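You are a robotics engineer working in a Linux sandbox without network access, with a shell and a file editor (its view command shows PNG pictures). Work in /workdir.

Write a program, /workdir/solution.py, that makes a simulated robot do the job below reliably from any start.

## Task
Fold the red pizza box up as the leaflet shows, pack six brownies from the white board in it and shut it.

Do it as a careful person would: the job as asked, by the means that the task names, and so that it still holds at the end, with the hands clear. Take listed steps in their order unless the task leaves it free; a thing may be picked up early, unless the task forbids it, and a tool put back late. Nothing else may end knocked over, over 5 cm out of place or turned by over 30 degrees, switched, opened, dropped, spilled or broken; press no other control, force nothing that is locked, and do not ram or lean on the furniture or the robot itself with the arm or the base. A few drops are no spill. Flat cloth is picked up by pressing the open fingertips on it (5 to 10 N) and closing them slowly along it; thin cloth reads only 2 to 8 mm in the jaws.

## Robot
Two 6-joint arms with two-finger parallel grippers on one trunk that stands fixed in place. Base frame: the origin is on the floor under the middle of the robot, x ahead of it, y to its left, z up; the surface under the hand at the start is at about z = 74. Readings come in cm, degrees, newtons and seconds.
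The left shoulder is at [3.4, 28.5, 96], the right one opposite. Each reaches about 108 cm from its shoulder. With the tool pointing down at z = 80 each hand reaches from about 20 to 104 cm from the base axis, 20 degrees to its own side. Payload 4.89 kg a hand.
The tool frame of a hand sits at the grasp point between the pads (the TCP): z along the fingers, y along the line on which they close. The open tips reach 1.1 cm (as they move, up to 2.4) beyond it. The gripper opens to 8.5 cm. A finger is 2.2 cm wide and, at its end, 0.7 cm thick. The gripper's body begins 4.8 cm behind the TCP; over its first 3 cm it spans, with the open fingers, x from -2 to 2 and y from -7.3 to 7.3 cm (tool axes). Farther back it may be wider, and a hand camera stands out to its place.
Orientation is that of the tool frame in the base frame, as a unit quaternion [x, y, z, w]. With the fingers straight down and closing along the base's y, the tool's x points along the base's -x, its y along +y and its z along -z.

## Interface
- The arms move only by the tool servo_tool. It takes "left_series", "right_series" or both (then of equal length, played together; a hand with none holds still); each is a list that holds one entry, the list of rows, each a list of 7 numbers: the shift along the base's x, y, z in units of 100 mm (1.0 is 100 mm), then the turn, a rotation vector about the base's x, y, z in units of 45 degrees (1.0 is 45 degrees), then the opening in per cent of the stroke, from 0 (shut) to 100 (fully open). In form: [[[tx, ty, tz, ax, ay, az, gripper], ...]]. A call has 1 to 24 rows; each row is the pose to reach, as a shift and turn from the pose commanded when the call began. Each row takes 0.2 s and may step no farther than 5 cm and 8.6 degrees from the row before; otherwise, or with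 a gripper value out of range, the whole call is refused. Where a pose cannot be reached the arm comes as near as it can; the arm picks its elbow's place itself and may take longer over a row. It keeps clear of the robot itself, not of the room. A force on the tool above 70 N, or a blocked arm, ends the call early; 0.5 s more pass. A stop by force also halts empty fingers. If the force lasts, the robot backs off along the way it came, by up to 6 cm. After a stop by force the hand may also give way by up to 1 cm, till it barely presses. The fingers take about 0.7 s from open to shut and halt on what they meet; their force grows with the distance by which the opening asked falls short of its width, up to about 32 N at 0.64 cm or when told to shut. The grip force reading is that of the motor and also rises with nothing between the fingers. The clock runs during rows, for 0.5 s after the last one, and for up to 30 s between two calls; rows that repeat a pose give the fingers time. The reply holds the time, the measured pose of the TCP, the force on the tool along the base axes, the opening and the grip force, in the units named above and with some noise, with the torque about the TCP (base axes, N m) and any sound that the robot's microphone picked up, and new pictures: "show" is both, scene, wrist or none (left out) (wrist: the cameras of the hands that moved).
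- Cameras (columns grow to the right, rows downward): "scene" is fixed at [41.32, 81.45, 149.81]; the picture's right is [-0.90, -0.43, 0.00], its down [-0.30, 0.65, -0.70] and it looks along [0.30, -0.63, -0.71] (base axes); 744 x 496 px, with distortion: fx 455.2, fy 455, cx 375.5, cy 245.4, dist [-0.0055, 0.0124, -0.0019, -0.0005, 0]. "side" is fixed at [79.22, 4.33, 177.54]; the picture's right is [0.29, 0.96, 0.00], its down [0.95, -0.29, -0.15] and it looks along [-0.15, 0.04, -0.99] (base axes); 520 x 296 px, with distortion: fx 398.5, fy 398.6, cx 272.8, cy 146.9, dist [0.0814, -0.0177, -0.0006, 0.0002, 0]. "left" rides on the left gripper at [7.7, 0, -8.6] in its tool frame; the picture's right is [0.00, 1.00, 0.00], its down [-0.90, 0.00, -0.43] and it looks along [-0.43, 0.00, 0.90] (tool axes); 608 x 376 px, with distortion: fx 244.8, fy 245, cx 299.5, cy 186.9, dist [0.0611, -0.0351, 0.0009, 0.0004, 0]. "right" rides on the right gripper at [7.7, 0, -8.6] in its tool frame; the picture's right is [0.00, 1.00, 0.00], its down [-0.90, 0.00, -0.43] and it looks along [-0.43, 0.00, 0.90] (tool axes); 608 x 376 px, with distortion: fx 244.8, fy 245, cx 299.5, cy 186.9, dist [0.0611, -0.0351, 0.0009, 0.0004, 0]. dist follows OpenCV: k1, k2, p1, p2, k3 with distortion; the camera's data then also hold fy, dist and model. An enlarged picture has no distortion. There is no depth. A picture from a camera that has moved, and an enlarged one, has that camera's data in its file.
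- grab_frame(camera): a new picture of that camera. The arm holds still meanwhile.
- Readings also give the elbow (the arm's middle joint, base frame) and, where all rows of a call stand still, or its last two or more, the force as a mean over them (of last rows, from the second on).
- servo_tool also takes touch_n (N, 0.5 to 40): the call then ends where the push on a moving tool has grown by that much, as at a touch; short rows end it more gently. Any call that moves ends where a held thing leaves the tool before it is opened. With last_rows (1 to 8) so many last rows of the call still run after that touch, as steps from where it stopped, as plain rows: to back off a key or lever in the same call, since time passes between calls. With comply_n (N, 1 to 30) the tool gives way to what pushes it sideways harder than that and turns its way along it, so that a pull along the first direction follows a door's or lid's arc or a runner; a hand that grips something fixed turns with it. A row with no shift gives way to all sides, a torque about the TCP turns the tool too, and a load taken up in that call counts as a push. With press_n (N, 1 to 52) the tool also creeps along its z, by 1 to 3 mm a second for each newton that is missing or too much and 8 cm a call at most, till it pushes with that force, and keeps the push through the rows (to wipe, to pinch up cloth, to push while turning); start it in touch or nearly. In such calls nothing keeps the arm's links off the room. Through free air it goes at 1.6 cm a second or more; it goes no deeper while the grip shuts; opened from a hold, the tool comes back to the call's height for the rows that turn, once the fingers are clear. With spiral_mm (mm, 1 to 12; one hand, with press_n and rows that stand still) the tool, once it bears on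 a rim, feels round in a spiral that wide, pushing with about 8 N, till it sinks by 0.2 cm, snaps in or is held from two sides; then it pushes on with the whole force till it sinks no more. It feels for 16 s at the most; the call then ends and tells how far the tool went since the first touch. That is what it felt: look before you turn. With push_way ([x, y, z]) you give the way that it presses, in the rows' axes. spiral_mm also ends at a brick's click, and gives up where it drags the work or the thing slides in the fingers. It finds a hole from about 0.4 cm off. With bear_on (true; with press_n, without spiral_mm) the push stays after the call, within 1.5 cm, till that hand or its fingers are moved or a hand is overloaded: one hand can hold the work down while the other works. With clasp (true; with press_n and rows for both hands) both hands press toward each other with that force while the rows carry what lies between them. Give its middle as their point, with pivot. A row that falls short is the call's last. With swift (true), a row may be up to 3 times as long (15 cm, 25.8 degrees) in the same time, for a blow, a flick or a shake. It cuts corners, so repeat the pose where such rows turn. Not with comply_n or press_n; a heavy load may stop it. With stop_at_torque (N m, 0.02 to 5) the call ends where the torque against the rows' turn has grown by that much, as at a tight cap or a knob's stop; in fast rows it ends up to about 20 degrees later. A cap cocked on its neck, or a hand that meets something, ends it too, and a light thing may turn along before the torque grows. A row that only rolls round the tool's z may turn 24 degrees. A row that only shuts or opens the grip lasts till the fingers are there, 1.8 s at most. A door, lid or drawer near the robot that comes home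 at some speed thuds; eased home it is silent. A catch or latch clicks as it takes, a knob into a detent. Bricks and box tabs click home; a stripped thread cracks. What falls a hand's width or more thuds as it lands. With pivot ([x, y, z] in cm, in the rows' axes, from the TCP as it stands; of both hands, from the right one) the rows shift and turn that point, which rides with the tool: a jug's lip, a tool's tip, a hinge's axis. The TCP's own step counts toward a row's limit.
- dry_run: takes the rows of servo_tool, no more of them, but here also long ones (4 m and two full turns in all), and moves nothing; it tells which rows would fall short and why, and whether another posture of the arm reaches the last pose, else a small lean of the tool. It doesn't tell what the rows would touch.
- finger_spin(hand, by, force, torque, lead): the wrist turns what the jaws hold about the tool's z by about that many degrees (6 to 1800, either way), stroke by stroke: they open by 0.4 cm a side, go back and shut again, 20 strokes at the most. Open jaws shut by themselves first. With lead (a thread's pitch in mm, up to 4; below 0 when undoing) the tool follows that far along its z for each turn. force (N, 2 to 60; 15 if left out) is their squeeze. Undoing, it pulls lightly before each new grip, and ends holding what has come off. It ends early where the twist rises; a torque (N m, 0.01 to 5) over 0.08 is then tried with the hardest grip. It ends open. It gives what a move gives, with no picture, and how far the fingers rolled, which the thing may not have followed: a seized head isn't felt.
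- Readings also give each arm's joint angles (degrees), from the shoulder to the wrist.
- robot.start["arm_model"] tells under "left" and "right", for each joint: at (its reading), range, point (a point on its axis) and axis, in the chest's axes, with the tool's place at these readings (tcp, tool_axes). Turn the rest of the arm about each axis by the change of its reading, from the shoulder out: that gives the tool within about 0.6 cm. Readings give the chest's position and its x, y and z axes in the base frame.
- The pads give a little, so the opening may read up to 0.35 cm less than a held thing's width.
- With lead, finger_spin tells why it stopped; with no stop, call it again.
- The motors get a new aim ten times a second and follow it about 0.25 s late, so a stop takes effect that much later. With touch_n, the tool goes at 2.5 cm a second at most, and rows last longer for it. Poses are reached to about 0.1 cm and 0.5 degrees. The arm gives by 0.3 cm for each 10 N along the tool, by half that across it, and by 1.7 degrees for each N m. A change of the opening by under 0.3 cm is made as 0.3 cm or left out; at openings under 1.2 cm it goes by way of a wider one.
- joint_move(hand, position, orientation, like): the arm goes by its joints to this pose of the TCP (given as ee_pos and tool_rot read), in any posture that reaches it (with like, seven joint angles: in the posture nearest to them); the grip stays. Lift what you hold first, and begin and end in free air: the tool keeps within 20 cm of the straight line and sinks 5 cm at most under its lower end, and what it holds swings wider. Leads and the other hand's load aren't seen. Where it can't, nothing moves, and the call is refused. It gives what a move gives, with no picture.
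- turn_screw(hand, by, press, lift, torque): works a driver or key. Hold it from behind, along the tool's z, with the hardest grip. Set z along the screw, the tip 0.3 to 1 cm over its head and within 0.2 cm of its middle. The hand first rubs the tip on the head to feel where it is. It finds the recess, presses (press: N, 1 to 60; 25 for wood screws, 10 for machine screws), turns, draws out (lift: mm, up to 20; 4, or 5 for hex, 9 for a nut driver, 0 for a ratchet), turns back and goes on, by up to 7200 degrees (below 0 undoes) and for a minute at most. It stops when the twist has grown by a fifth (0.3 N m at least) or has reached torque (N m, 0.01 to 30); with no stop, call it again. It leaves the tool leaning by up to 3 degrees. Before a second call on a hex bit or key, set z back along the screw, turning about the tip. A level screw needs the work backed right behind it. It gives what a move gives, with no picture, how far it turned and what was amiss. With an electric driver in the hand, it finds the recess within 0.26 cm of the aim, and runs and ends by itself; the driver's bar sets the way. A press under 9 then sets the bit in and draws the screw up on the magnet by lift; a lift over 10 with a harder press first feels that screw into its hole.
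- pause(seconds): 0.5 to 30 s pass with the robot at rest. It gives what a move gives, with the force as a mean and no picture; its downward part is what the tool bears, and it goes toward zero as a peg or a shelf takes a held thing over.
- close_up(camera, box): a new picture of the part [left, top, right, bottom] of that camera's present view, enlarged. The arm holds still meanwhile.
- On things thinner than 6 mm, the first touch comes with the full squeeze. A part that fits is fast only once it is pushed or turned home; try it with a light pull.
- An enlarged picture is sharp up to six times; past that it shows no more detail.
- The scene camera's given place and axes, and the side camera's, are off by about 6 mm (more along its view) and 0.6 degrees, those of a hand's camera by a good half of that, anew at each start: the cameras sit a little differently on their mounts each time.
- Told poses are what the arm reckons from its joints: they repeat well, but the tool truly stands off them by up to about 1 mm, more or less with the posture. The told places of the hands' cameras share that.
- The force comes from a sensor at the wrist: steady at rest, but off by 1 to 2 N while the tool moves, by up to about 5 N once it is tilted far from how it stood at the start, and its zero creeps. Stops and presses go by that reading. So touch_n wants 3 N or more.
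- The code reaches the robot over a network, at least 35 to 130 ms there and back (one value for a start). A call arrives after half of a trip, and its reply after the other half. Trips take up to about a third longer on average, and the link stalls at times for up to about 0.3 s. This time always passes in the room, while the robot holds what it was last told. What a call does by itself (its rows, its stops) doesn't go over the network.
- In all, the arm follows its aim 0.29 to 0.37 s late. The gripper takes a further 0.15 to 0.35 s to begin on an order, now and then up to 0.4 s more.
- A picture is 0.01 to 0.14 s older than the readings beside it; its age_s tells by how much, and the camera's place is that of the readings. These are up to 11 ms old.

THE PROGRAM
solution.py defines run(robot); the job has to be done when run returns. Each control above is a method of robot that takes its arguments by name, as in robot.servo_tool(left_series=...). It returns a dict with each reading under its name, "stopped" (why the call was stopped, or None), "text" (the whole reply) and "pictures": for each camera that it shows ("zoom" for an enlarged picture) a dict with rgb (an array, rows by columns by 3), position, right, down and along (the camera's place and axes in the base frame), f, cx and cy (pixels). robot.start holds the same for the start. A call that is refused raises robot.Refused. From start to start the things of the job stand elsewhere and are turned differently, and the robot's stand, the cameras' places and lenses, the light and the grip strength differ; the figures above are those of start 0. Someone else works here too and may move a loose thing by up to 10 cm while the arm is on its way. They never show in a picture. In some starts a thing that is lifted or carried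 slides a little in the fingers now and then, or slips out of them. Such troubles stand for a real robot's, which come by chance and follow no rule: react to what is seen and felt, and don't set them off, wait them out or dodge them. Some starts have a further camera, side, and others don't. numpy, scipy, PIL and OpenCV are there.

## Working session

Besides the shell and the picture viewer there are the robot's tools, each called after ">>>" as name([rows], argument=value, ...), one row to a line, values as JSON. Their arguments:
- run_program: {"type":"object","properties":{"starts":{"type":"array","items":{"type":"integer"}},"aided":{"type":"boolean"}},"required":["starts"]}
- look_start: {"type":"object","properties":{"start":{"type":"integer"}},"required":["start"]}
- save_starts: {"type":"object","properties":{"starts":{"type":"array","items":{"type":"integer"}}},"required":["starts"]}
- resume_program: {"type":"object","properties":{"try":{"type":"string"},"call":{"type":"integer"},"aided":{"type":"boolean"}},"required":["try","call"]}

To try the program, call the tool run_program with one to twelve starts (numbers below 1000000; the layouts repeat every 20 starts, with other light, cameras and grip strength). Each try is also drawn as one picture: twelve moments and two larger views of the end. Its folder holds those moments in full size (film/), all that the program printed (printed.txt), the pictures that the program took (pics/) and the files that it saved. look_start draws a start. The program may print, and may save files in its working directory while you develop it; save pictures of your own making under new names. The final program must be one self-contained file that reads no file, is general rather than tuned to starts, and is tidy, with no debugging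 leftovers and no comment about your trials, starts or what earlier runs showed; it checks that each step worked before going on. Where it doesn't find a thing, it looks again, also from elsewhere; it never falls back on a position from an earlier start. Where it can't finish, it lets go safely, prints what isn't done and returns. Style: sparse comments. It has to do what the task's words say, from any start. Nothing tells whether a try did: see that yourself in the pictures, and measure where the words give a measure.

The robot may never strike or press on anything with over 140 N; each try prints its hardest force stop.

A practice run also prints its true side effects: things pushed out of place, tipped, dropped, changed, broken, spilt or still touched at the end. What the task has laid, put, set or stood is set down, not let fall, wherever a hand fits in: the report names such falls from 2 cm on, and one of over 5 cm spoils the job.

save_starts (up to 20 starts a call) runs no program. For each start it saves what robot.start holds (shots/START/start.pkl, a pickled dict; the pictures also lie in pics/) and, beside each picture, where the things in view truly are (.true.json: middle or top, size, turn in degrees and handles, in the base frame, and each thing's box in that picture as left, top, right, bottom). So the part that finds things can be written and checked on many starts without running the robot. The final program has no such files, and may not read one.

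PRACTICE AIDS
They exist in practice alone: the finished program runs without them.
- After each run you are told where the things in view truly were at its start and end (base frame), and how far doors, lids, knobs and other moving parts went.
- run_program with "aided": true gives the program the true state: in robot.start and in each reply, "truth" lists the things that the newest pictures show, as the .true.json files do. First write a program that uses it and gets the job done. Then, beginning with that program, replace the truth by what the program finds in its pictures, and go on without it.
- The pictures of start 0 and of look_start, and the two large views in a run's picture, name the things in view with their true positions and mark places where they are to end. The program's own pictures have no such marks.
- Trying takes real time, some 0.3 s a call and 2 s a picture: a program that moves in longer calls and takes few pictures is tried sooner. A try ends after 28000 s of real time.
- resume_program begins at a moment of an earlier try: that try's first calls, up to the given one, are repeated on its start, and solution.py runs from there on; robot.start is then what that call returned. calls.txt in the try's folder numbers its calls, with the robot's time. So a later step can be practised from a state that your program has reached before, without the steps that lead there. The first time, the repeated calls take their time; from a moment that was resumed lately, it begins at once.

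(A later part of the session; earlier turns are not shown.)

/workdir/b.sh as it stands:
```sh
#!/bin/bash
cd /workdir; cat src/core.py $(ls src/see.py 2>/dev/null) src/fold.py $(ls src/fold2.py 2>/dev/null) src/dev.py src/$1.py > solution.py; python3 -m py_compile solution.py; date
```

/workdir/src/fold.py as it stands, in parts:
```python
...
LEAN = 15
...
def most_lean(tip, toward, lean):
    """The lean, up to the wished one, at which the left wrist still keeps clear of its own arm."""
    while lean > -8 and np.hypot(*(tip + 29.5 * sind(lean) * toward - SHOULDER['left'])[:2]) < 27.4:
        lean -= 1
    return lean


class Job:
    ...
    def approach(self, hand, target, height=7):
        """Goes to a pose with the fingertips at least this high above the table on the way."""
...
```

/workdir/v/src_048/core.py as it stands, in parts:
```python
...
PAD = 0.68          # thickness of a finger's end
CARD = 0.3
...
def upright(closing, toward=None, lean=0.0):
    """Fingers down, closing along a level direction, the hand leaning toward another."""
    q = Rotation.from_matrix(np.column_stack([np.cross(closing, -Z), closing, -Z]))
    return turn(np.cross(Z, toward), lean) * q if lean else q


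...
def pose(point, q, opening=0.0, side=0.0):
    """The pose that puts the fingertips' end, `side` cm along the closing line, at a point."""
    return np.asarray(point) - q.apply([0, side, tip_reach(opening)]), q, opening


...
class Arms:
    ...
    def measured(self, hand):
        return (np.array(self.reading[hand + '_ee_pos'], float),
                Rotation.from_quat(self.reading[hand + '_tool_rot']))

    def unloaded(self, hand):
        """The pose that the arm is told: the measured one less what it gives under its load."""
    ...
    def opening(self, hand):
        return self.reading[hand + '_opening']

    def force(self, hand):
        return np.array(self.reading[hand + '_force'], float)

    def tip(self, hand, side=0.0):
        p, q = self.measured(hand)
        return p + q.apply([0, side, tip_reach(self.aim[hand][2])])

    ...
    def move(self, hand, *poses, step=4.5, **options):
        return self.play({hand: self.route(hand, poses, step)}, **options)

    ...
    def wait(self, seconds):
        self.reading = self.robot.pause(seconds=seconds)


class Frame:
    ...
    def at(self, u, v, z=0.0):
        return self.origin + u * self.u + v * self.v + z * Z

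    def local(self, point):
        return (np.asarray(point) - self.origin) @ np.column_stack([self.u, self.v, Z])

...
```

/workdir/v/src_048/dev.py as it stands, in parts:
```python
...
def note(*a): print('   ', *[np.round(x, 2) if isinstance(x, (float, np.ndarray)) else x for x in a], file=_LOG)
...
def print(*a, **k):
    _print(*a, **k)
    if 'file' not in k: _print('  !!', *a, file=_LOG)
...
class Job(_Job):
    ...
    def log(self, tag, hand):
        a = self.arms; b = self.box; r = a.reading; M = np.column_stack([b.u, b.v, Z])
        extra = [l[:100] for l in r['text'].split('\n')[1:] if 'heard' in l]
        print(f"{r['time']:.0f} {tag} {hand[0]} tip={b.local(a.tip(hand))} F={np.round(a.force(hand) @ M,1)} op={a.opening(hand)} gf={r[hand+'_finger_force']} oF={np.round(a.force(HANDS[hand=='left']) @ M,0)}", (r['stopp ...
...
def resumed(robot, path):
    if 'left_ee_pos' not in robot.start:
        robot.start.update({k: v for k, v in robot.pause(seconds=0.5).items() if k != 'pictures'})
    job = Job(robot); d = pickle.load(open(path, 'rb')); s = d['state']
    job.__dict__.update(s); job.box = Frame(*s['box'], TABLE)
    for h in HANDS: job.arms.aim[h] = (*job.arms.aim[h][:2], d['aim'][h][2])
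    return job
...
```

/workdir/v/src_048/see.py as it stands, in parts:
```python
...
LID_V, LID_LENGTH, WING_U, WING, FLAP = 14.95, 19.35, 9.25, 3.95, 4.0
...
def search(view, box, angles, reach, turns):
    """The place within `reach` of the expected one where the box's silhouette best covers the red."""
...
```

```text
truly, at the start (base frame, cm): red pizza box middle [46.1, 23.0, 74.1], turned 10.0 degrees; brownie middle [42.5, -22.5, 76.2], turned -1.0 degrees; red pizza box inside top [46.1, 23.2, 74.3], turned 10.0 degrees; brownie middle [50.5, -22.1, 76.2], turned 6.0 degrees; brownie middle [41.7, -6.5, 76.2], turned -2.0 degrees; brownie middle [50.1, -14.1, 76.2], turned 5.0 degrees; brownie middle [42.1, -14.5, 76.2], turned 8.0 degrees; brownie middle [49.7, -6.1, 76.2], turned 1.0 degrees; leaflet middle [74.4, 18.5, 87.3], turned -90.0 degrees; red pizza box right front ear middle [60.2, 12.6, 74.1], turned to -0.0 degrees (shut 90.0, open 0.0); red pizza box front wall middle [48.3, 10.6, 74.1], turned to -0.0 degrees (shut 90.0, open 0.0); red pizza box wall top middle [48.8, 7.9, 74.1], turned to -0.0 degrees (shut 90.0, open 0.0); red pizza box right side middle [58.0, 25.1, 74.1], turned to 0.0 degrees (shut 90.0, open 0.0); red pizza box inner wall middle [49.3, 5.3, 74.1], turned to 0.0 degrees (shut 90.0, open 0.0); skinning box left clip middle [57.3, -37.5, 74.6], turned to 0.0 degrees (shut 0.0, open 90.0); skinning box lid middle [47.0, -37.5, 75.7], turned -180.0 degrees
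truly, at the end (base frame, cm): red pizza box middle [46.8, 13.1, 74.1], turned -1.0 degrees; brownie middle [52.4, 17.2, 75.5], turned -1.0 degrees; red pizza box inside top [46.8, 13.3, 74.3], turned -1.0 degrees; brownie middle [41.6, 17.4, 75.5], turned -1.0 degrees; brownie middle [46.9, 17.3, 75.5], turned -1.0 degrees; brownie middle [52.3, 10.3, 75.5], turned -1.0 degrees; brownie middle [41.5, 10.5, 75.5], turned -1.0 degrees; brownie middle [46.9, 10.4, 75.5], turned -1.0 degrees; white board middle [46.1, -14.3, 74.5], turned -177.0 degrees; red pizza box lid middle [46.8, 13.6, 78.6], turned to 91.6 degrees (shut 90.0, open 0.0); red pizza box back wall middle [46.9, 23.2, 76.6], turned to 90.5 degrees (shut 90.0, open 0.0); red pizza box left back ear middle [39.9, 23.0, 76.6], turned to 90.7 degrees (shut 90.0, open 0.0); red pizza box left front ear middle [39.9, 3.3, 76.6], turned to 89.6 degrees (shut 90.0, open 0.0); red pizza box wall top middle [46.7, 3.3, 78.9], turned to 92.5 degrees (shut 90.0, open 0.0); red pizza box left lid wing middle [37.5, 13.4, 76.7], turned to 87.8 degrees (shut 90.0, open 0.0); red pizza box front wall middle [46.7, 2.9, 76.6], turned to 89.4 degrees (shut 90.0, open 0.0)
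truly, parts that move: red pizza box right front ear turns from 90 (shut) to 0 (open) degrees: -0 at the start, -0 to 134.6 on the way, 89.6 at the end; red pizza box front wall turns from 90 (shut) to 0 (open) degrees: -0 at the start, -0 to 91.4 on the way, 89.4 at the end; red pizza box wall top turns from 90 (shut) to 0 (open) degrees: -0 at the start, -0.4 to 94.5 on the way, 92.5 at the end; red pizza box right side turns from 90 (shut) to 0 (open) degrees: 0 at the start, 0 to 130.4 on the way, 89.4 at the end; red pizza box inner wall turns from 90 (shut) to 0 (open) degrees: 0 at the start, 0 to 123.2 on the way, 86.6 at the end; skinning box left clip turns from 0 (shut) to 90 (open) degrees: 0 at the start, 0 to 0 on the way, 0 at the end; red pizza box back wall turns from 90 (shut) to 0 (open) degrees: -0 at the start, -0.3 to 90.5 on the way, 90.5 at the end; skinning box front clip turns from 0 (shut) to 90 (open) degrees: 0 at the start, 0 to 0 on the way, 0 at the end
The box is folded, packed with six brownies and shut.

start 20: the program ran to its end; ended at 616 s after 377 calls; force stops 0; side effects: none; picture: runs/048_start20/film.png
truly, at the start (base frame, cm): red pizza box middle [67.1, 21.4, 74.1], turned -17.0 degrees; brownie middle [74.1, -17.9, 76.2], turned 96.0 degrees; red pizza box inside top [67.2, 21.5, 74.3], turned -17.0 degrees; brownie middle [66.2, -19.2, 76.2], turned 105.0 degrees; brownie middle [72.7, -10.0, 76.2], turned 103.0 degrees; brownie middle [58.3, -20.5, 76.2], turned 95.0 degrees; brownie middle [64.8, -11.3, 76.2], turned 102.0 degrees; brownie middle [57.0, -12.7, 76.2], turned 98.0 degrees; red pizza box back wall middle [70.8, 33.4, 74.2], turned to 0.3 degrees (shut 90.0, open 0.0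); red pizza box left side middle [55.6, 24.9, 74.1], turned to 0.0 degrees (shut 90.0, open 0.0); red pizza box right side middle [78.7, 17.9, 74.1], turned to -0.0 degrees (shut 90.0, open 0.0); skinning box front clip middle [67.0, -35.1, 74.6], turned to 0.0 degrees (shut 0.0, open 90.0); red pizza box left back ear middle [59.2, 36.9, 74.1], turned to 0.0 degrees (shut 90.0, open 0.0); red pizza box right back ear middle [82.3, 29.9, 74.1], turned to -0.0 degrees (shut 90.0, open 0.0); skinning box lid middle [67.0, -42.5, 75.7], turned -180.0 degrees; red pizza box front wall middle [63.5, 9.3, 74.2], turned to 0.0 degrees (shut 90.0, open 0.0)
truly, at the end (base frame, cm): red pizza box middle [62.9, 9.6, 74.1], turned -2.0 degrees; brownie middle [68.6, 13.7, 75.5], turned 88.0 degrees; red pizza box inside top [62.9, 9.8, 74.3], turned -2.0 degrees; brownie middle [58.0, 14.0, 75.5], turned 88.0 degrees; brownie middle [63.3, 13.9, 75.5], turned 88.0 degrees; brownie middle [68.5, 6.7, 75.5], turned 88.0 degrees; brownie middle [57.7, 7.2, 75.5], turned 88.0 degrees; brownie middle [63.0, 6.9, 75.5], turned 88.0 degrees; red pizza box lid middle [63.0, 10.1, 78.6], turned to 91.6 degrees (shut 90.0, open 0.0); red pizza box back wall middle [63.3, 19.8, 76.6], turned to 90.5 degrees (shut 90.0, open 0.0); red pizza box left back ear middle [56.3, 19.7, 76.6], turned to 90.3 degrees (shut 90.0, open 0.0); red pizza box left front ear middle [55.8, 0.1, 76.6], turned to 89.6 degrees (shut 90.0, open 0.0); red pizza box wall top middle [62.6, -0.2, 78.9], turned to 92.3 degrees (shut 90.0, open 0.0); white board middle [65.5, -15.3, 74.5], turned -80.0 degrees; red pizza box right back ear middle [70.3, 19.2, 76.6], turned to 90.1 degrees (shut 90.0, open 0.0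); red pizza box left lid wing middle [53.7, 10.2, 76.7], turned to 87.8 degrees (shut 90.0, open 0.0)
truly, parts that move: red pizza box back wall turns from 90 (shut) to 0 (open) degrees: 0.3 at the start, -0.3 to 90.5 on the way, 90.5 at the end; red pizza box left side turns from 90 (shut) to 0 (open) degrees: 0 at the start, 0 to 132.4 on the way, 89.4 at the end; red pizza box right side turns from 90 (shut) to 0 (open) degrees: -0 at the start, -0 to 130.2 on the way, 89.4 at the end; skinning box front clip turns from 0 (shut) to 90 (open) degrees: 0 at the start, 0 to 0 on the way, 0 at the end; red pizza box left back ear turns from 90 (shut) to 0 (open) degrees: 0 at the start, 0 to 158.7 on the way, 90.3 at the end; red pizza box right back ear turns from 90 (shut) to 0 (open) degrees: -0 at the start, -0 to 158 on the way, 90.1 at the end; red pizza box front wall turns from 90 (shut) to 0 (open) degrees: 0 at the start, -0.1 to 92.2 on the way, 89.4 at the end; skinning box left clip turns from 0 (shut) to 90 (open) degrees: 0 at the start, 0 to 0 on the way, 0 at the end
brownie: the brownie is gone
The box is folded, packed with six brownies and shut.

start 22: the program ran to its end; ended at 567 s after 359 calls; force stops 0; side effects: none; picture: runs/048_start22/film.png
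truly, at the start (base frame, cm): red pizza box middle [52.2, 15.9, 74.1], turned 0.0 degrees; brownie middle [44.0, -25.3, 76.2], turned -82.0 degrees; red pizza box inside top [52.2, 16.0, 74.3], turned 0.0 degrees; brownie middle [51.3, -16.6, 76.2], turned -80.0 degrees; brownie middle [43.3, -17.3, 76.2], turned -89.0 degrees; brownie middle [52.0, -24.6, 76.2], turned -83.0 degrees; brownie middle [59.9, -23.8, 76.2], turned -87.0 degrees; brownie middle [59.2, -15.9, 76.2], turned -90.0 degrees; skinning box front clip middle [52.0, -40.1, 74.6], turned to 0.0 degrees (shut 0.0, open 90.0); skinning box left clip middle [62.4, -47.5, 74.6], turned to 0.0 degrees (shut 0.0, open 90.0); skinning box lid middle [52.0, -47.5, 75.7], turned -180.0 degrees; red pizza box front wall middle [52.2, 3.3, 74.1], turned to -0.0 degrees (shut 90.0, open 0.0); skinning box back clip middle [52.0, -54.8, 74.6], turned to 0.0 degrees (shut 0.0, open 90.0); red pizza box wall top middle [52.2, 0.5, 74.1], turned to -0.0 degrees (shut 90.0, open 0.0); red pizza box right side middle [64.3, 15.9, 74.1], turned to 0.0 degrees (shut 90.0, open 0.0); leaflet middle [80.3, 8.2, 87.3], turned -90.0 degrees
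truly, at the end (base frame, cm): red pizza box middle [48.4, 3.3, 74.1], turned -1.0 degrees; brownie middle [53.8, 7.6, 75.5], turned -90.0 degrees; red pizza box inside top [48.4, 3.5, 74.3], turned -1.0 degrees; brownie middle [43.1, 7.7, 75.5], turned -90.0 degrees; brownie middle [48.5, 7.7, 75.5], turned -90.0 degrees; brownie middle [53.8, 0.6, 75.5], turned -90.0 degrees; brownie middle [43.0, 0.7, 75.5], turned -90.0 degrees; brownie middle [48.6, 0.7, 75.5], turned -90.0 degrees; red pizza box lid middle [48.4, 3.7, 78.6], turned to 91.6 degrees (shut 90.0, open 0.0); red pizza box back wall middle [48.4, 13.4, 76.6], turned to 90.5 degrees (shut 90.0, open 0.0); red pizza box left back ear middle [41.5, 13.2, 76.6], turned to 90.2 degrees (shut 90.0, open 0.0); red pizza box left front ear middle [41.5, -6.5, 76.6], turned to 89.6 degrees (shut 90.0, open 0.0); red pizza box wall top middle [48.3, -6.6, 78.9], turned to 92.5 degrees (shut 90.0, open 0.0); white board middle [51.6, -20.6, 74.5], turned 95.0 degrees; red pizza box right back ear middle [55.4, 13.0, 76.6], turned to 90.6 degrees (shut 90.0, open 0.0); red pizza box left lid wing middle [39.1, 3.6, 76.7], turned to 87.8 degrees (shut 90.0, open 0.0)
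truly, parts that move: skinning box front clip turns from 0 (shut) to 90 (open) degrees: 0 at the start, 0 to 0 on the way, 0 at the end; skinning box left clip turns from 0 (shut) to 90 (open) degrees: 0 at the start, 0 to 0 on the way, 0 at the end; red pizza box front wall turns from 90 (shut) to 0 (open) degrees: -0 at the start, -0 to 92.1 on the way, 89.4 at the end; skinning box back clip turns from 0 (shut) to 90 (open) degrees: 0 at the start, 0 to 0 on the way, 0 at the end; red pizza box wall top turns from 90 (shut) to 0 (open) degrees: -0 at the start, -0.6 to 94.5 on the way, 92.5 at the end; red pizza box right side turns from 90 (shut) to 0 (open) degrees: 0 at the start, 0 to 130.6 on the way, 89.5 at the end; red pizza box right front ear turns from 90 (shut) to 0 (open) degrees: -0 at the start, -0 to 137.7 on the way, 89.6 at the end; red pizza box left back ear turns from 90 (shut) to 0 (open) degrees: 0 at the start, 0 to 159.2 on the way, 90.2 at the end
The box is folded, packed with six brownies and shut.

start 25: the program ran to its end; ended at 576 s after 354 calls; force stops 0; side effects: none; picture: runs/048_start25/film.png
truly, at the start (base frame, cm): red pizza box middle [61.2, 13.7, 74.1], turned 0.0 degrees; brownie middle [68.6, -29.0, 76.2], turned -106.0 degrees; red pizza box inside top [61.2, 13.8, 74.3], turned 0.0 degrees; brownie middle [61.0, -26.5, 76.2], turned -105.0 degrees; brownie middle [76.2, -31.4, 76.2], turned -110.0 degrees; brownie middle [78.6, -23.8, 76.2], turned -113.0 degrees; brownie middle [71.0, -21.3, 76.2], turned -103.0 degrees; brownie middle [63.4, -18.9, 76.2], turned -112.0 degrees; skinning box right clip middle [56.7, -47.5, 74.6], turned to 0.0 degrees (shut 0.0, open 90.0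); skinning box lid middle [67.0, -47.5, 75.7], turned -180.0 degrees; skinning box front clip middle [67.0, -40.1, 74.6], turned to 0.0 degrees (shut 0.0, open 90.0); skinning box back clip middle [67.0, -54.8, 74.6], turned to 0.0 degrees (shut 0.0, open 90.0); skinning box left clip middle [77.4, -47.5, 74.6], turned to 0.0 degrees (shut 0.0, open 90.0); red pizza box left side middle [49.1, 13.7, 74.1], turned to -0.0 degrees (shut 90.0, open 0.0); red pizza box front wall middle [61.2, 1.1, 74.1], turned to -0.0 degrees (shut 90.0, open 0.0); red pizza box left front ear middle [49.1, 0.9, 74.1], turned to -0.0 degrees (shut 90.0, open 0.0)
truly, at the end (base frame, cm): red pizza box middle [63.5, 1.6, 74.1], turned -3.0 degrees; brownie middle [69.2, 5.4, 75.5], turned -92.0 degrees; red pizza box inside top [63.5, 1.7, 74.3], turned -3.0 degrees; brownie middle [58.4, 5.9, 75.5], turned -93.0 degrees; brownie middle [63.8, 5.6, 75.5], turned -93.0 degrees; brownie middle [68.9, -1.4, 75.5], turned -93.0 degrees; brownie middle [58.1, -0.9, 75.5], turned -93.0 degrees; brownie middle [63.4, -1.3, 75.5], turned -92.0 degrees; red pizza box lid middle [63.5, 2.0, 78.6], turned to 91.7 degrees (shut 90.0, open 0.0); red pizza box back wall middle [64.0, 11.7, 76.6], turned to 90.5 degrees (shut 90.0, open 0.0); red pizza box left back ear middle [57.0, 11.6, 76.6], turned to 91.4 degrees (shut 90.0, open 0.0); red pizza box left front ear middle [56.3, -8.0, 76.6], turned to 89.6 degrees (shut 90.0, open 0.0); red pizza box wall top middle [63.0, -8.3, 78.9], turned to 92.3 degrees (shut 90.0, open 0.0); red pizza box left lid wing middle [54.3, 2.2, 76.7], turned to 87.8 degrees (shut 90.0, open 0.0); red pizza box left side middle [53.8, 2.0, 76.6], turned to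 89.5 degrees (shut 90.0, open 0.0); red pizza box front wall middle [63.0, -8.6, 76.6], turned to 89.4 degrees (shut 90.0, open 0.0)
truly, parts that move: skinning box right clip turns from 0 (shut) to 90 (open) degrees: 0 at the start, 0 to 0 on the way, 0 at the end; skinning box front clip turns from 0 (shut) to 90 (open) degrees: 0 at the start, 0 to 0 on the way, 0 at the end; skinning box back clip turns from 0 (shut) to 90 (open) degrees: 0 at the start, 0 to 0 on the way, 0 at the end; skinning box left clip turns from 0 (shut) to 90 (open) degrees: 0 at the start, 0 to 0 on the way, 0 at the end; red pizza box left side turns from 90 (shut) to 0 (open) degrees: -0 at the start, -0.1 to 132.4 on the way, 89.5 at the end; red pizza box front wall turns from 90 (shut) to 0 (open) degrees: -0 at the start, -0 to 90.6 on the way, 89.4 at the end; red pizza box left front ear turns from 90 (shut) to 0 (open) degrees: -0 at the start, -0 to 136.1 on the way, 89.6 at the end; red pizza box wall top turns from 90 (shut) to 0 (open) degrees: -0 at the start, -0.3 to 94.4 on the way, 92.3 at the end
The box is folded, packed with six brownies and shut.

start 31: the program ran to its end; ended at 628 s after 387 calls; force stops 1, the hardest at 70 N; side effects: none; picture: runs/048_start31/film.png
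truly, at the start (base frame, cm): red pizza box middle [62.8, 26.2, 74.1], turned -5.0 degrees; brownie middle [57.7, -6.5, 76.2], turned 89.0 degrees; red pizza box inside top [62.8, 26.4, 74.3], turned -5.0 degrees; brownie middle [57.7, -14.5, 76.2], turned 86.0 degrees; brownie middle [65.7, -6.5, 76.2], turned 93.0 degrees; brownie middle [65.7, -14.5, 76.2], turned 96.0 degrees; brownie middle [73.7, -14.4, 76.2], turned 87.0 degrees; brownie middle [73.7, -6.4, 76.2], turned 94.0 degrees; red pizza box left front ear middle [49.8, 14.4, 74.1], turned to -0.0 degrees (shut 90.0, open 0.0); red pizza box left side middle [50.8, 27.1, 74.1], turned to 0.0 degrees (shut 90.0, open 0.0); red pizza box front wall middle [61.8, 13.6, 74.1], turned to -0.0 degrees (shut 90.0, open 0.0); skinning box front clip middle [67.0, -30.1, 74.6], turned to 0.0 degrees (shut 0.0, open 90.0); red pizza box wall top middle [61.6, 10.9, 74.1], turned to -0.0 degrees (shut 90.0, open 0.0); skinning box lid middle [67.0, -37.5, 75.7], turned -180.0 degrees; red pizza box inner wall middle [61.4, 8.2, 74.1], turned to 0.0 degrees (shut 90.0, open 0.0); skinning box right clip middle [56.7, -37.5, 74.6], turned to 0.0 degrees (shut 0.0, open 90.0)
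truly, at the end (base frame, cm): red pizza box middle [63.3, 12.6, 74.1], turned -2.0 degrees; brownie middle [68.9, 16.6, 75.5], turned 88.0 degrees; red pizza box inside top [63.3, 12.8, 74.3], turned -2.0 degrees; brownie middle [58.1, 16.9, 75.5], turned 88.0 degrees; brownie middle [63.5, 16.8, 75.5], turned 89.0 degrees; brownie middle [68.8, 9.7, 75.5], turned 89.0 degrees; brownie middle [58.0, 9.9, 75.5], turned 88.0 degrees; brownie middle [63.3, 9.8, 75.5], turned 88.0 degrees; red pizza box lid middle [63.3, 13.1, 78.6], turned to 91.6 degrees (shut 90.0, open 0.0); red pizza box back wall middle [63.6, 22.7, 76.6], turned to 90.5 degrees (shut 90.0, open 0.0); red pizza box left back ear middle [56.6, 22.5, 76.6], turned to 91.6 degrees (shut 90.0, open 0.0); red pizza box left front ear middle [56.3, 3.0, 76.6], turned to 89.6 degrees (shut 90.0, open 0.0); red pizza box wall top middle [63.1, 2.8, 78.9], turned to 92.4 degrees (shut 90.0, open 0.0); white board middle [65.7, -10.5, 74.5], turned -89.0 degrees; red pizza box right back ear middle [70.6, 22.2, 76.6], turned to 91.2 degrees (shut 90.0, open 0.0); red pizza box left lid wing middle [54.1, 13.1, 76.7], turned to 87.8 degrees (shut 90.0, open 0.0)
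truly, parts that move: red pizza box left front ear turns from 90 (shut) to 0 (open) degrees: -0 at the start, -0.9 to 136.9 on the way, 89.6 at the end; red pizza box left side turns from 90 (shut) to 0 (open) degrees: 0 at the start, 0 to 134.7 on the way, 89.5 at the end; red pizza box front wall turns from 90 (shut) to 0 (open) degrees: -0 at the start, -0.1 to 90.6 on the way, 89.4 at the end; skinning box front clip turns from 0 (shut) to 90 (open) degrees: 0 at the start, 0 to 0 on the way, 0 at the end; red pizza box wall top turns from 90 (shut) to 0 (open) degrees: -0 at the start, -0.4 to 94.5 on the way, 92.4 at the end; red pizza box inner wall turns from 90 (shut) to 0 (open) degrees: 0 at the start, 0 to 123.7 on the way, 86.8 at the end; skinning box right clip turns from 0 (shut) to 90 (open) degrees: 0 at the start, 0 to 0 on the way, 0 at the end; red pizza box left back ear turns from 90 (shut) to 0 (open) degrees: 0 at the start, -0.9 to 160.7 on the way, 91.6 at the end
near wall: stopped in row 11 (right hand): the force on the tool passed its limit at 70 N (the readings are from after the stop); the commanded pose is now the measured one
near wall: the edge slipped off the finger
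The box is folded, packed with six brownies and shut.

start 23: the program ran to its end; ended at 592 s after 360 calls; force stops 0; side effects: none; picture: runs/048_start23/film.png
truly, at the start (base frame, cm): red pizza box middle [60.9, 14.8, 74.1], turned -2.0 degrees; brownie middle [47.8, -22.4, 76.2], turned 88.0 degrees; red pizza box inside top [60.9, 15.0, 74.3], turned -2.0 degrees; brownie middle [55.8, -21.9, 76.2], turned 98.0 degrees; brownie middle [63.8, -21.5, 76.2], turned 89.0 degrees; brownie middle [47.3, -14.4, 76.2], turned 91.0 degrees; brownie middle [55.3, -13.9, 76.2], turned 95.0 degrees; brownie middle [63.3, -13.5, 76.2], turned 96.0 degrees; leaflet middle [85.4, 16.0, 87.3], turned -93.0 degrees; skinning box front clip middle [57.0, -35.1, 74.6], turned to 0.0 degrees (shut 0.0, open 90.0); skinning box lid middle [57.0, -42.5, 75.7], turned -180.0 degrees; red pizza box right side middle [72.9, 14.4, 74.1], turned to 0.0 degrees (shut 90.0, open 0.0); red pizza box back wall middle [61.3, 27.4, 74.1], turned to -0.0 degrees (shut 90.0, open 0.0); red pizza box right back ear middle [73.3, 26.9, 74.1], turned to 0.0 degrees (shut 90.0, open 0.0); skinning box left clip middle [67.3, -42.5, 74.6], turned to 0.0 degrees (shut 0.0, open 90.0); skinning box right clip middle [46.7, -42.5, 74.6], turned to 0.0 degrees (shut 0.0, open 90.0)
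truly, at the end (base frame, cm): red pizza box middle [52.9, 6.3, 74.1], turned -3.0 degrees; brownie middle [58.6, 10.5, 75.5], turned 87.0 degrees; red pizza box inside top [52.9, 6.5, 74.3], turned -3.0 degrees; brownie middle [47.9, 10.9, 75.5], turned 87.0 degrees; brownie middle [53.2, 10.7, 75.5], turned 87.0 degrees; brownie middle [58.2, 3.5, 75.5], turned 87.0 degrees; brownie middle [47.6, 4.0, 75.5], turned 87.0 degrees; brownie middle [53.0, 3.8, 75.5], turned 87.0 degrees; red pizza box lid middle [52.9, 6.8, 78.6], turned to 91.6 degrees (shut 90.0, open 0.0); red pizza box back wall middle [53.4, 16.4, 76.6], turned to 90.5 degrees (shut 90.0, open 0.0); red pizza box left back ear middle [46.4, 16.4, 76.6], turned to 90.6 degrees (shut 90.0, open 0.0); red pizza box left front ear middle [45.7, -3.2, 76.6], turned to 89.6 degrees (shut 90.0, open 0.0); red pizza box wall top middle [52.5, -3.5, 78.9], turned to 92.4 degrees (shut 90.0, open 0.0); white board middle [55.6, -17.9, 74.5], turned -87.0 degrees; red pizza box right back ear middle [60.3, 15.7, 76.6], turned to 92.2 degrees (shut 90.0, open 0.0); red pizza box front wall middle [52.4, -3.9, 76.6], turned to 89.4 degrees (shut 90.0, open 0.0)
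truly, parts that move: skinning box front clip turns from 0 (shut) to 90 (open) degrees: 0 at the start, 0 to 0 on the way, 0 at the end; red pizza box right side turns from 90 (shut) to 0 (open) degrees: 0 at the start, 0 to 131.5 on the way, 89.4 at the end; red pizza box back wall turns from 90 (shut) to 0 (open) degrees: -0 at the start, -0.3 to 90.5 on the way, 90.5 at the end; red pizza box right back ear turns from 90 (shut) to 0 (open) degrees: 0 at the start, 0 to 161.7 on the way, 92.2 at the end; skinning box left clip turns from 0 (shut) to 90 (open) degrees: 0 at the start, 0 to 0 on the way, 0 at the end; skinning box right clip turns from 0 (shut) to 90 (open) degrees: 0 at the start, 0 to 0 on the way, 0 at the end; red pizza box left back ear turns from 90 (shut) to 0 (open) degrees: 0 at the start, 0 to 158.6 on the way, 90.6 at the end; red pizza box left side turns from 90 (shut) to 0 (open) degrees: 0 at the start, 0 to 132.1 on the way, 89.4 at the end
The box is folded, packed with six brownies and shut.
```

```bash
cd /workdir; echo "--36"; sed -n '/^.* bear/,+0p' runs/048_start36/log.txt | head -0; grep -n "" runs/048_start36/log.txt | sed -n '9,32p' | cut -c1-170; echo ...; grep -n -B3 -A1 "jammed" runs/048_start36/log.txt | cut -c1-170; grep -A12 "jammed" runs/048_start36/log.txt | tail -11 | cut -c1-170
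```

```text
--36
9:15 look#9 l [48.51 17.13] 7.3 q=148/162=0.91 d=0.06 err=[ 0.01 -0.07] 0.3 
10:20 bear r tip=[ 0.02 -3.51  0.79] F=[-2.3  5.2 41.6] op=3.28 gf=6.0 oF=[0. 1. 0.] 
11:20 look#10 l [48.53 17.15] 7.3 q=138/162=0.85 d=0.07 err=[ 0.03 -0.05] 0.3 
12:23 look#11 l [48.5  17.13] 7.3 q=202/223=0.91 d=0.04 err=[0.   0.03] 0.3 
13:    hidden 0
14:28 card l tip=[-8.8   0.94  0.3 ] F=[-0.5  1.   0.1] op=0.0 gf=12.7 oF=[-3.  5. 42.] stopped in row 5 (left hand): the force on the tool changed 
15:31 table l tip=[-15.02   0.95   0.  ] F=[-5.7 -1.3  5. ] op=0.0 gf=12.8 oF=[-2.  5. 41.] 
16:33 edge l tip=[-14.86   0.98   0.  ] F=[-16.5  -2.3   7.2] op=0.0 gf=12.7 oF=[-2.  4. 41.] 
17:  !! near wall: stopped in row 10 (right hand): the force on the tool passed its limit at 70 N (the readings are from after the stop); the commanded pose is now the me
18:38 look#12 l [48.93 17.11] 6.2 q=142/175=0.81 d=0.07 err=[0.03 0.01] 0.2 NW=0/0
19:43 bear r tip=[-0.2  -3.56  0.81] F=[-4.   6.8 42.9] op=3.28 gf=5.8 oF=[-0. -1.  0.] 
20:47 card l tip=[-8.85  1.02  0.29] F=[-0.4 -0.4  0.7] op=0.0 gf=17.3 oF=[-4.  6. 42.] stopped in row 6 (left hand): the force on the tool changed 
21:50 table l tip=[-15.06   0.97   0.  ] F=[-5.5 -0.   7.1] op=0.0 gf=17.5 oF=[-4.  6. 43.] 
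22:52 edge l tip=[-14.9    0.98  -0.02] F=[-18.8   1.2  10.5] op=0.0 gf=17.2 oF=[-3.  6. 42.] 
23:56 risen l tip=[-13.66   1.08   2.08] F=[-17.    1.5   2.7] op=0.0 gf=17.4 oF=[ 3.  4. 39.] 
24:    felt -0.9 15
25:63 peak l tip=[-7.13  0.96  2.71] F=[-4.6  0.3  1.8] op=0.0 gf=17.0 oF=[ 2.  3. 41.] 
26:72 look#13 l [49.52 16.93] 4.9 q=107/140=0.76 d=0.08 err=[0.02 0.03] -0.1 NW=77/77
27:77 wall held l tip=[-10.04   4.     2.36] F=[-0.4  3.4  0.5] op=0.29 gf=17.6 oF=[ 2.  3. 40.] 
28:86 look#14 l [46.55 18.92] 0.1 q=140/150=0.93 d=0.07 err=[-0.05  0.02] 0.1 
29:88 look#15 l [46.56 18.9 ] 0.1 q=137/150=0.91 d=0.07 err=[-0.04  0.  ] 0.1 
30:92 bear r tip=[-0.01 -3.47  0.82] F=[-1.8  7.2 41.1] op=3.08 gf=4.9 oF=[-0.  1.  0.] 
31:92 look#16 l [46.58 18.88] 0.1 q=124/150=0.83 d=0.07 err=[-0.02 -0.02] 0.1 
32:97 card l tip=[8.63 1.02 0.29] F=[ 0.3 -0.  -0.1] op=0.0 gf=12.8 oF=[-2.  7. 40.] stopped in row 6 (left hand): the force on the tool changed 
...
73-268 bear r tip=[-0.01 18.    0.82] F=[-2.2  3.8 44.2] op=3.2 gf=5.9 oF=[-0.  1.  0.] 
74-268 look#28 l [46.7   9.55] -0.0 q=177/205=0.86 d=0.05 err=[-0.   -0.05] -0.0 
75-272 card l tip=[-8.42 23.97  0.32] F=[0.3 0.8 0.6] op=0.0 gf=16.2 oF=[-1.  4. 44.] stopped in row 6 (left hand): the force on the tool changed 
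76:  !! near wing: the finger jammed
77-279 look#29 l [46.72  9.54] 0.0 q=159/191=0.83 d=0.06 err=[ 0.02 -0.06] 0.0 NWg=4/0
78-282 card l tip=[-8.48 24.03  0.31] F=[-0.2  0.   0.6] op=0.0 gf=17.2 oF=[-1.  4. 44.] stopped in row 5 (left hand): the force on the tool changed 
79:  !! near wing: the finger jammed
80-289 look#30 l [46.74  9.53] 0.0 q=158/193=0.82 d=0.06 err=[ 0.04 -0.07] 0.0 NWg=4/0
81-293 card l tip=[-8.18 24.06  0.31] F=[0.1 0.7 1.2] op=0.0 gf=15.7 oF=[-2.  3. 44.] stopped in row 5 (left hand): the force on the tool changed 
82:  !! near wing: the finger jammed
83-299 look#31 l [46.74  9.54] -0.0 q=157/190=0.83 d=0.06 err=[0.04 0.04] -0.0 NWg=5/0
84-303 card l tip=[-8.35 23.98  0.27] F=[0.3 0.3 1.2] op=0.0 gf=17.8 oF=[-2.  3. 44.] stopped in row 5 (left hand): the force on the tool changed 
85:  !! near wing: the finger jammed
86-309 look#32 l [46.77  9.5 ] 0.0 q=157/192=0.82 d=0.06 err=[ 0.07 -0.  ] 0.0 NWg=4/1
313 card l tip=[-8.39 24.01  0.3 ] F=[-0.3  1.3  0.7] op=0.0 gf=17.9 oF=[-1.  2. 44.] stopped in row 5 (left hand): the force on the tool changed 
317 table l tip=[-13.86  23.93   0.  ] F=[-5.9  0.2  7.3] op=0.0 gf=17.7 oF=[-1.  3. 44.] 
318 edge l tip=[-13.73  23.91   0.  ] F=[-19.1   0.7  12. ] op=0.0 gf=17.7 oF=[-0.  3. 44.] 
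321 risen l tip=[-12.97  23.94   1.83] F=[-16.8   3.1   1.7] op=0.0 gf=17.4 oF=[ 4.  1. 43.] 
    felt -0.48 -1
328 peak l tip=[-8.91 24.05  2.7 ] F=[-6.  -0.2 -0.9] op=0.0 gf=18.1 oF=[ 2.  2. 44.] 
332 look#33 l [46.79  9.42] -0.4 q=137/171=0.80 d=0.06 err=[-0.01 -0.08] -0.4 NWg=59/59
336 card l tip=[ 8.32 24.02  0.3 ] F=[-0.6  0.4  0.9] op=0.0 gf=17.5 oF=[ 2.  2. 43.] stopped in row 5 (left hand): the force on the tool changed 
340 table l tip=[13.8  24.04  0.  ] F=[ 1.7 -0.8  3.4] op=0.0 gf=17.4 oF=[ 2.  2. 43.] 
341 edge l tip=[13.51 24.05  0.  ] F=[15.8  0.1  0.6] op=0.0 gf=17.6 oF=[-0.  1. 44.] 
343 edge l tip=[13.38 24.11  0.02] F=[18.   0.1  0.2] op=0.0 gf=17.6 oF=[-2.  0. 45.] 
```

```bash
cd /workdir && for s in 33 34 21; do echo "--$s"; grep -A6 "bearing" runs/048_start$s/log.txt | cut -c1-190 | head -7;  grep "pinched:" runs/048_start$s/log.txt | cut -c1-190; done; grep "end:" runs/048_start33/log.txt
```

```text
--33
252 bearing r tip=[-4.86 -9.94  2.36] F=[-1.3 -8.5 24.7] op=0.93 gf=34.9 oF=[0. 1. 0.] 
255 pressed l tip=[ 5.56 -9.61  5.05] F=[-13.9   4.3  48.7] op=0.0 gf=29.1 oF=[ 1. -9. 25.]  heard: click, click
268 look#28 r [47.52  2.39] 0.0 q=106/115=0.92 d=0.05 err=[ 0.02 -0.01] 0.0 top=92/83 inner=87/96
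271 look#29 l [47.45  2.4 ] 0.1 q=141/203=0.69 d=0.06 err=[-0.05 -0.  ] 0.1 
276 bear r tip=[-0.05 17.95  0.75] F=[-0.6  6.9 44.5] op=3.17 gf=5.8 oF=[ 0. -1.  1.] 
276 look#30 l [47.47  2.4 ] 0.1 q=152/203=0.75 d=0.06 err=[-0.03 -0.  ] 0.1 
281 card l tip=[-8.28 23.95  0.28] F=[-1.5  0.   0.1] op=0.0 gf=31.1 oF=[-0.  7. 44.] stopped in row 6 (left hand): the force on the tool changed 
    [3] pinched: NFE=90 top=49 inner=124 front=91 FFE=90 NW=87 FW=87 FBE=91 ([47.6, 11.7, 74.2], 0.0, 0)
--34
226 bearing r tip=[-4.84 -9.85  2.3 ] F=[-2.9 -4.3 24.7] op=0.92 gf=29.0 oF=[-1.  0.  0.] 
230 pressed l tip=[ 5.58 -9.59  4.93] F=[-12.7   4.9  51.1] op=0.0 gf=18.6 oF=[-1. -5. 24.]  heard: click, click
    SHORT right 241.8 [-0.03 -0.27 -0.44] [40.9   4.3  83.24]
245 look#25 r [46.5  14.19] 0.1 q=115/121=0.95 d=0.05 err=[-0.   -0.01] 0.1 
249 look#26 l [46.45 14.18] -0.0 q=160/205=0.78 d=0.06 err=[-0.05 -0.02] -0.0 
255 bear r tip=[-0.06 18.02  0.81] F=[-1.8  3.6 43.6] op=3.16 gf=7.1 oF=[ 0. -0.  0.] 
255 look#27 l [46.47 14.19] -0.1 q=176/205=0.86 d=0.05 err=[-0.13 -0.01] -0.1 
    [3] pinched: NFE=90 top=56 inner=123 front=91 FFE=90 NW=88 FW=88 FBE=91 ([46.6, 23.6, 74.2], 0.0, 0)
--21
229 bearing r tip=[-4.83 -9.97  1.82] F=[-1.3 -7.6 19.4] op=0.93 gf=15.4 oF=[-1. -1. -1.] 
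233 pressed l tip=[ 5.63 -9.65  4.95] F=[-13.1   2.8  51.3] op=0.0 gf=13.1 oF=[ 0. -6. 22.]  heard: click, click
    SHORT right 246.3 [-0.06 -0.19 -0.42] [50.75  9.36 93.06]
246 look#26 r [53.02 17.4 ] 0.4 q=101/112=0.90 d=0.05 err=[0.02 0.  ] 0.4 
250 look#27 l [52.96 17.45] 0.4 q=158/203=0.78 d=0.06 err=[-0.04  0.05] 0.4 
255 bear r tip=[-0.05 18.    0.76] F=[-1.5  2.6 43.5] op=3.28 gf=5.7 oF=[-0. -0.  1.] 
255 look#28 l [52.98 17.46] 0.4 q=176/203=0.87 d=0.05 err=[-0.02  0.06] 0.4 
    [3] pinched: NFE=90 top=41 inner=124 front=90 FFE=90 NW=87 FW=87 NBE=90 ([53.0, 26.5, 74.1], 0.0, 0)
    [9] end: lid=92 back=90 NBE=90 flap=100 ([47.6, 1.3, 74.1], -2.0, 0)
```

```bash
cd /workdir && for d in runs/04[248]_start*; do b=$(grep "bearing" $d/log.txt | tail -1 | grep -o "gf=[0-9.]*"); p=$(grep -E "pressed l.*F=\[.* (4[0-9]|5[0-9])\.?[0-9]? *\]" $d/log.txt | tail -1 | cut -c1-75); t=$(grep -o "top=92/[0-9]*" $d/log.txt | tail -1); echo "${d:5} $b $p $t"; done; grep -n -B1 -A6 "26[5-9]\.[0-9] s" runs/048_start36/calls.txt | head -20; grep -n "grab_frame" runs/048_start36/calls.txt | sed -n '9,13p;27,29p'
```

```text
042_start0 gf=30.0 264 pressed l tip=[ 6.06 -9.56  5.03] F=[-15.2   7.3  51.4] op=0.0 gf=21.8  
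042_start11 gf=23.0 303 pressed l tip=[ 5.99 -9.65  4.83] F=[-15.7   4.5  52.7] op=0.0 gf=23.0  
042_start12   
042_start13 gf=33.6 245 pressed l tip=[ 5.96 -9.67  5.01] F=[-12.9   7.9  50.2] op=0.0 gf=23.8  
042_start14 gf=21.0 263 pressed l tip=[ 5.97 -9.6   4.96] F=[-13.6   4.6  51.3] op=0.0 gf=19.0  
042_start18   
042_start2 gf=28.4 220 pressed l tip=[ 6.01 -9.6   4.94] F=[-13.8   7.9  52.7] op=0.0 gf=20.9  
042_start3 gf=38.2 226 pressed l tip=[ 6.02 -9.64  5.05] F=[-11.5   4.2  49.2] op=0.0 gf=28.2  
042_start4 gf=35.0 222 pressed l tip=[ 6.   -9.65  4.99] F=[-13.2   3.9  49.5] op=0.0 gf=25.0  
042_start5 gf=27.8 249 pressed l tip=[ 6.   -9.63  4.94] F=[-14.5   7.3  50.2] op=0.0 gf=24.8  
042_start6 gf=29.7 230 pressed l tip=[ 6.03 -9.64  4.92] F=[-11.4   3.7  51.1] op=0.0 gf=21.5  
042_start7   
044_start1 gf=26.9 246 pressed l tip=[ 5.93 -9.64  4.92] F=[-13.9   5.4  52. ] op=0.0 gf=17.0  
044_start10 gf=33.0 234 pressed l tip=[ 6.   -9.63  5.02] F=[-13.3   5.9  49.5] op=0.0 gf=22.7  
044_start12 gf=18.2 214 pressed l tip=[ 5.95 -9.6   4.96] F=[-15.4   6.3  51.3] op=0.0 gf=20.1  
044_start13 gf=30.0 263 pressed l tip=[ 5.9  -9.64  4.99] F=[-13.1   7.9  51.5] op=0.0 gf=23.9  
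044_start15 gf=25.8 256 pressed l tip=[ 5.96 -9.6   4.97] F=[-14.9   5.1  51.4] op=0.0 gf=19.0  
044_start16 gf=40.0 221 pressed l tip=[ 5.99 -9.65  5.16] F=[-10.2   4.3  46.8] op=0.0 gf=29.8  top=92/82
044_start17 gf=30.6 219 pressed l tip=[ 6.01 -9.59  5.04] F=[-13.1   3.9  49.9] op=0.0 gf=27.9  
044_start18 gf=22.5 348 pressed l tip=[ 6.03 -9.65  5.14] F=[-10.5   2.7  48. ] op=0.0 gf=20.0  top=92/84
044_start19 gf=36.8 237 pressed l tip=[ 5.99 -9.6   4.99] F=[-10.8   3.5  48. ] op=0.0 gf=34.0  
044_start4 gf=33.4 223 pressed l tip=[ 5.97 -9.59  4.9 ] F=[-16.    6.6  50.4] op=0.0 gf=24.4  
044_start8 gf=32.1 223 pressed l tip=[ 5.98 -9.58  4.95] F=[-13.3   4.   50.4] op=0.0 gf=22.9  
044_start9 gf=26.1 235 pressed l tip=[ 5.94 -9.62  5.  ] F=[-13.5   7.1  50.6] op=0.0 gf=18.7  
048_start20 gf=28.4 256 pressed l tip=[ 5.56 -9.67  4.99] F=[-13.2   3.8  50.4] op=0.0 gf=24.3  
048_start21 gf=15.4 233 pressed l tip=[ 5.63 -9.65  4.95] F=[-13.1   2.8  51.3] op=0.0 gf=13.1  
048_start22 gf=22.4 220 pressed l tip=[ 5.56 -9.62  4.97] F=[-15.    6.2  51.2] op=0.0 gf=13.8  
048_start23 gf=26.4 229 pressed l tip=[ 5.57 -9.64  5.  ] F=[-15.1   6.8  52.4] op=0.0 gf=17.4  
048_start25 gf=23.0 226 pressed l tip=[ 5.51 -9.67  4.99] F=[-14.8   6.   51.1] op=0.0 gf=13.1  
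048_start27 gf=16.4 240 pressed l tip=[ 5.61 -9.57  4.91] F=[-14.9   7.2  53. ] op=0.0 gf=14.1  
048_start31 gf=19.5 263 pressed l tip=[ 5.56 -9.62  5.1 ] F=[-17.6   4.2  52.8] op=0.0 gf=15.9  
048_start33 gf=34.9 255 pressed l tip=[ 5.56 -9.61  5.05] F=[-13.9   4.3  48.7] op=0.0 gf=29.1  top=92/83
048_start34 gf=29.0 230 pressed l tip=[ 5.58 -9.59  4.93] F=[-12.7   4.9  51.1] op=0.0 gf=18.6  
048_start36 gf=21.8 244 pressed l tip=[ 5.63 -9.63  4.94] F=[-14.7   6.2  51.4] op=0.0 gf=12.2  
048_start38 gf=30.2 239 pressed l tip=[ 5.57 -9.6   4.97] F=[-12.1   2.3  49.4] op=0.0 gf=25.0  
048_start39 gf=37.9 235 pressed l tip=[ 5.61 -9.6   5.02] F=[-12.1   1.4  51.1] op=0.0 gf=28.3  
152-152 264.5 s servo_tool
153:153 266.0 s servo_tool
154:154 268.5 s servo_tool
155:155 268.6 s grab_frame
156-156 270.7 s servo_tool
157-157 272.5 s servo_tool
158-158 274.4 s servo_tool
159-159 275.8 s servo_tool
160-160 277.1 s servo_tool
161-161 278.8 s servo_tool
16:16 14.8 s grab_frame
20:20 20.3 s grab_frame
22:22 23.0 s grab_frame
31:31 38.4 s grab_frame
47:47 71.8 s grab_frame
151:151 263.0 s grab_frame
155:155 268.6 s grab_frame
162:162 278.9 s grab_frame
```

```bash
cd /workdir && python3 - <<'E'
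import re,glob
for f in sorted(glob.glob('runs/048_start*/log.txt')):
    L=open(f).read().split('\n'); out=[]
    for i,l in enumerate(L):
        m=re.match(r'\d+ table l tip=\[\s*(-1\d\.\d*)\s+(\S+).*?F=\[(.*?)\]',l)
        if m:
            e=re.search(r'F=\[(.*?)\]',L[i+1]); felt=next((x for x in L[i+1:i+6] if 'felt' in x),'').split()[1:]
            out.append(f"{'wall' if float(m[2])<5 else 'wing'} {m[1]} F={m[3].split()[::2]} e={e and e[1].split()[::2]} {felt}".replace("'",""))
    print(f[9:16],' | '.join(out))
E
```

```text
start20 wall -14.99 F=[-3.6, 5.6] e=[-15.4, 8.5] [-0.71, 15] | wing -13.74 F=[-2.5, 1.4] e=[-17.7, 6.1] [-1.02, 15]
start21 wall -15. F=[-4.2, 7.1] e=[-17.1, 10.5] [-0.88, 15] | wing -13.79 F=[-2.3, 2.] e=[-14.6, 2.3] [-0.82, 9]
start22 wall -15.07 F=[-4.6, 5.7] e=[-18.1, 10.2] [-0.77, 15] | wing -13.78 F=[-5.2, 0.6] e=[-18.8, 4.5] [-0.83, 7]
start23 wall -15. F=[-4.9, 7.1] e=[-16.6, 9.5] [-0.72, 15] | wing -13.85 F=[-4.1, 0.4] e=[-20.7, 4.4] [-0.86, 13]
start25 wall -14.96 F=[-1.2, -0.5] e=[-15.5, 2.9] [-0.87, 15] | wing -13.72 F=[-2.3, 0.2] e=[-16.8, 3.] [-1.1, 15]
start27 wall -15.07 F=[-5.6, 6.7] e=[-16.9, 8.6] [-1.35, 15] | wall -15.08 F=[-5.6, 6.4] e=[-16.5, 8.2] [-0.49, 15] | wing -13.83 F=[-4.7, 1.4] e=[-15.6, 3.4] [-1.09, 14]
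start31 wall -15.01 F=[-2.9, -0.6] e=[-15.9, 2.5] [] | wall -15.44 F=[-15.4, 2.2] e=[-15.8, 1.4] [-0.85, 15] | wall -15.6 F=[-20., 3.] e=[-17.5, 2.8] [-0.55, 15] | wing -13.84 F=[-5.2, 0.6] e=[-16.7, 3.7] [-0.75, 15]
start33 wall -14.99 F=[-6.4, 7.3] e=[-16.2, 11.1] [-0.73, 15] | wing -13.77 F=[-2.6, -0.8] e=[-17.6, 3.] [-0.9, 8]
start34 wall -14.97 F=[-4.3, 7.] e=[-16., 10.5] [-0.74, 15] | wing -13.88 F=[-6.7, 8.8] e=[-18.2, 11.2] [-0.44, -3]
start36 wall -15.02 F=[-5.7, 5.] e=[-16.5, 7.2] [] | wall -15.06 F=[-5.5, 7.1] e=[-18.8, 10.5] [-0.9, 15] | wing -13.86 F=[-5.9, 7.3] e=[-19.1, 12.] [-0.48, -1]
start38 wall -15.02 F=[-3.5, 6.8] e=[-17.1, 10.9] [-0.49, 0] | wing -13.73 F=[-4.7, 7.] e=[-17.8, 9.8] [-0.52, -4]
start39 wall -15.09 F=[-7.4, 7.6] e=[-15.5, 10.] [-0.53, 15] | wing -13.82 F=[-6.5, -0.1] e=[-17.3, 2.8] [-0.85, 15]
```

```bash
cd /workdir && cat > src/p1.py <<'E'


def main(robot):
    job = resumed(robot, '/workdir/runs/048_start36/view028.pkl'); arms = job.arms; box = job.box
    arms.aim['right'] = (*arms.unloaded('right'), arms.aim['right'][2])
    hand, hinge, out, closing, length = 'left', box.at(-WING_U, 24, CARD / 2), -box.u, box.u, WING
    side = -PAD * np.sign(closing @ out)
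    note('lean', most_lean(hinge + (length + 0.9 + PAD) * out, out, LEAN))
    def log(tag):
        r = arms.reading; p, q = arms.measured(hand); a = arms.aim[hand]
        note(tag, 'tip', box.local(arms.tip(hand, side)), 'dev', p - a[0], 'rot', (q * a[1].inv()).as_rotvec(degrees=True), 'F', arms.force(hand), 'T', np.array(r['left_torque']), 'op', arms.opening(hand), (r['stopped'] or '')[:110])
    for overhang, deep, step in ((-3, 0.1, 0.28), (-3, 0.1, 0.28), (-3, 0.1, 0.28), (-3, 0.03, 0.28), (-3, 0.03, 0.28), (-3, -0.05, 0.28)):
        def finger(outward, up):
            return pose(hinge + outward * out + up * Z, upright(closing, out, overhang), side=side)
        note('--', overhang, deep, step)
        job.approach(hand, finger(-1.6, 0.8))
        arms.move(hand, finger(-1.6, -0.5), step=0.25, touch_n=3); log('card')
        low, beside = arms.tip(hand, side)[2] - hinge[2] - CARD - deep, length + 0.9
        arms.move(hand, finger(-1.6, 2.2), finger(beside, 2.2), finger(beside, 0.8), finger(beside, low + 0.3), finger(beside, low)); log('down')
        note('joints', arms.reading['left_joint angles'])
        arms.move(hand, finger(length - 0.2, low), step=step, touch_n=30); log('slid')
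        arms.wait(0.5); log('wait')
        arms.move(hand, finger(length + 0.6, 1.0)); arms.move(hand, finger(length, 3))
E
./b.sh p1
```

```text
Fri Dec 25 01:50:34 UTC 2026
```

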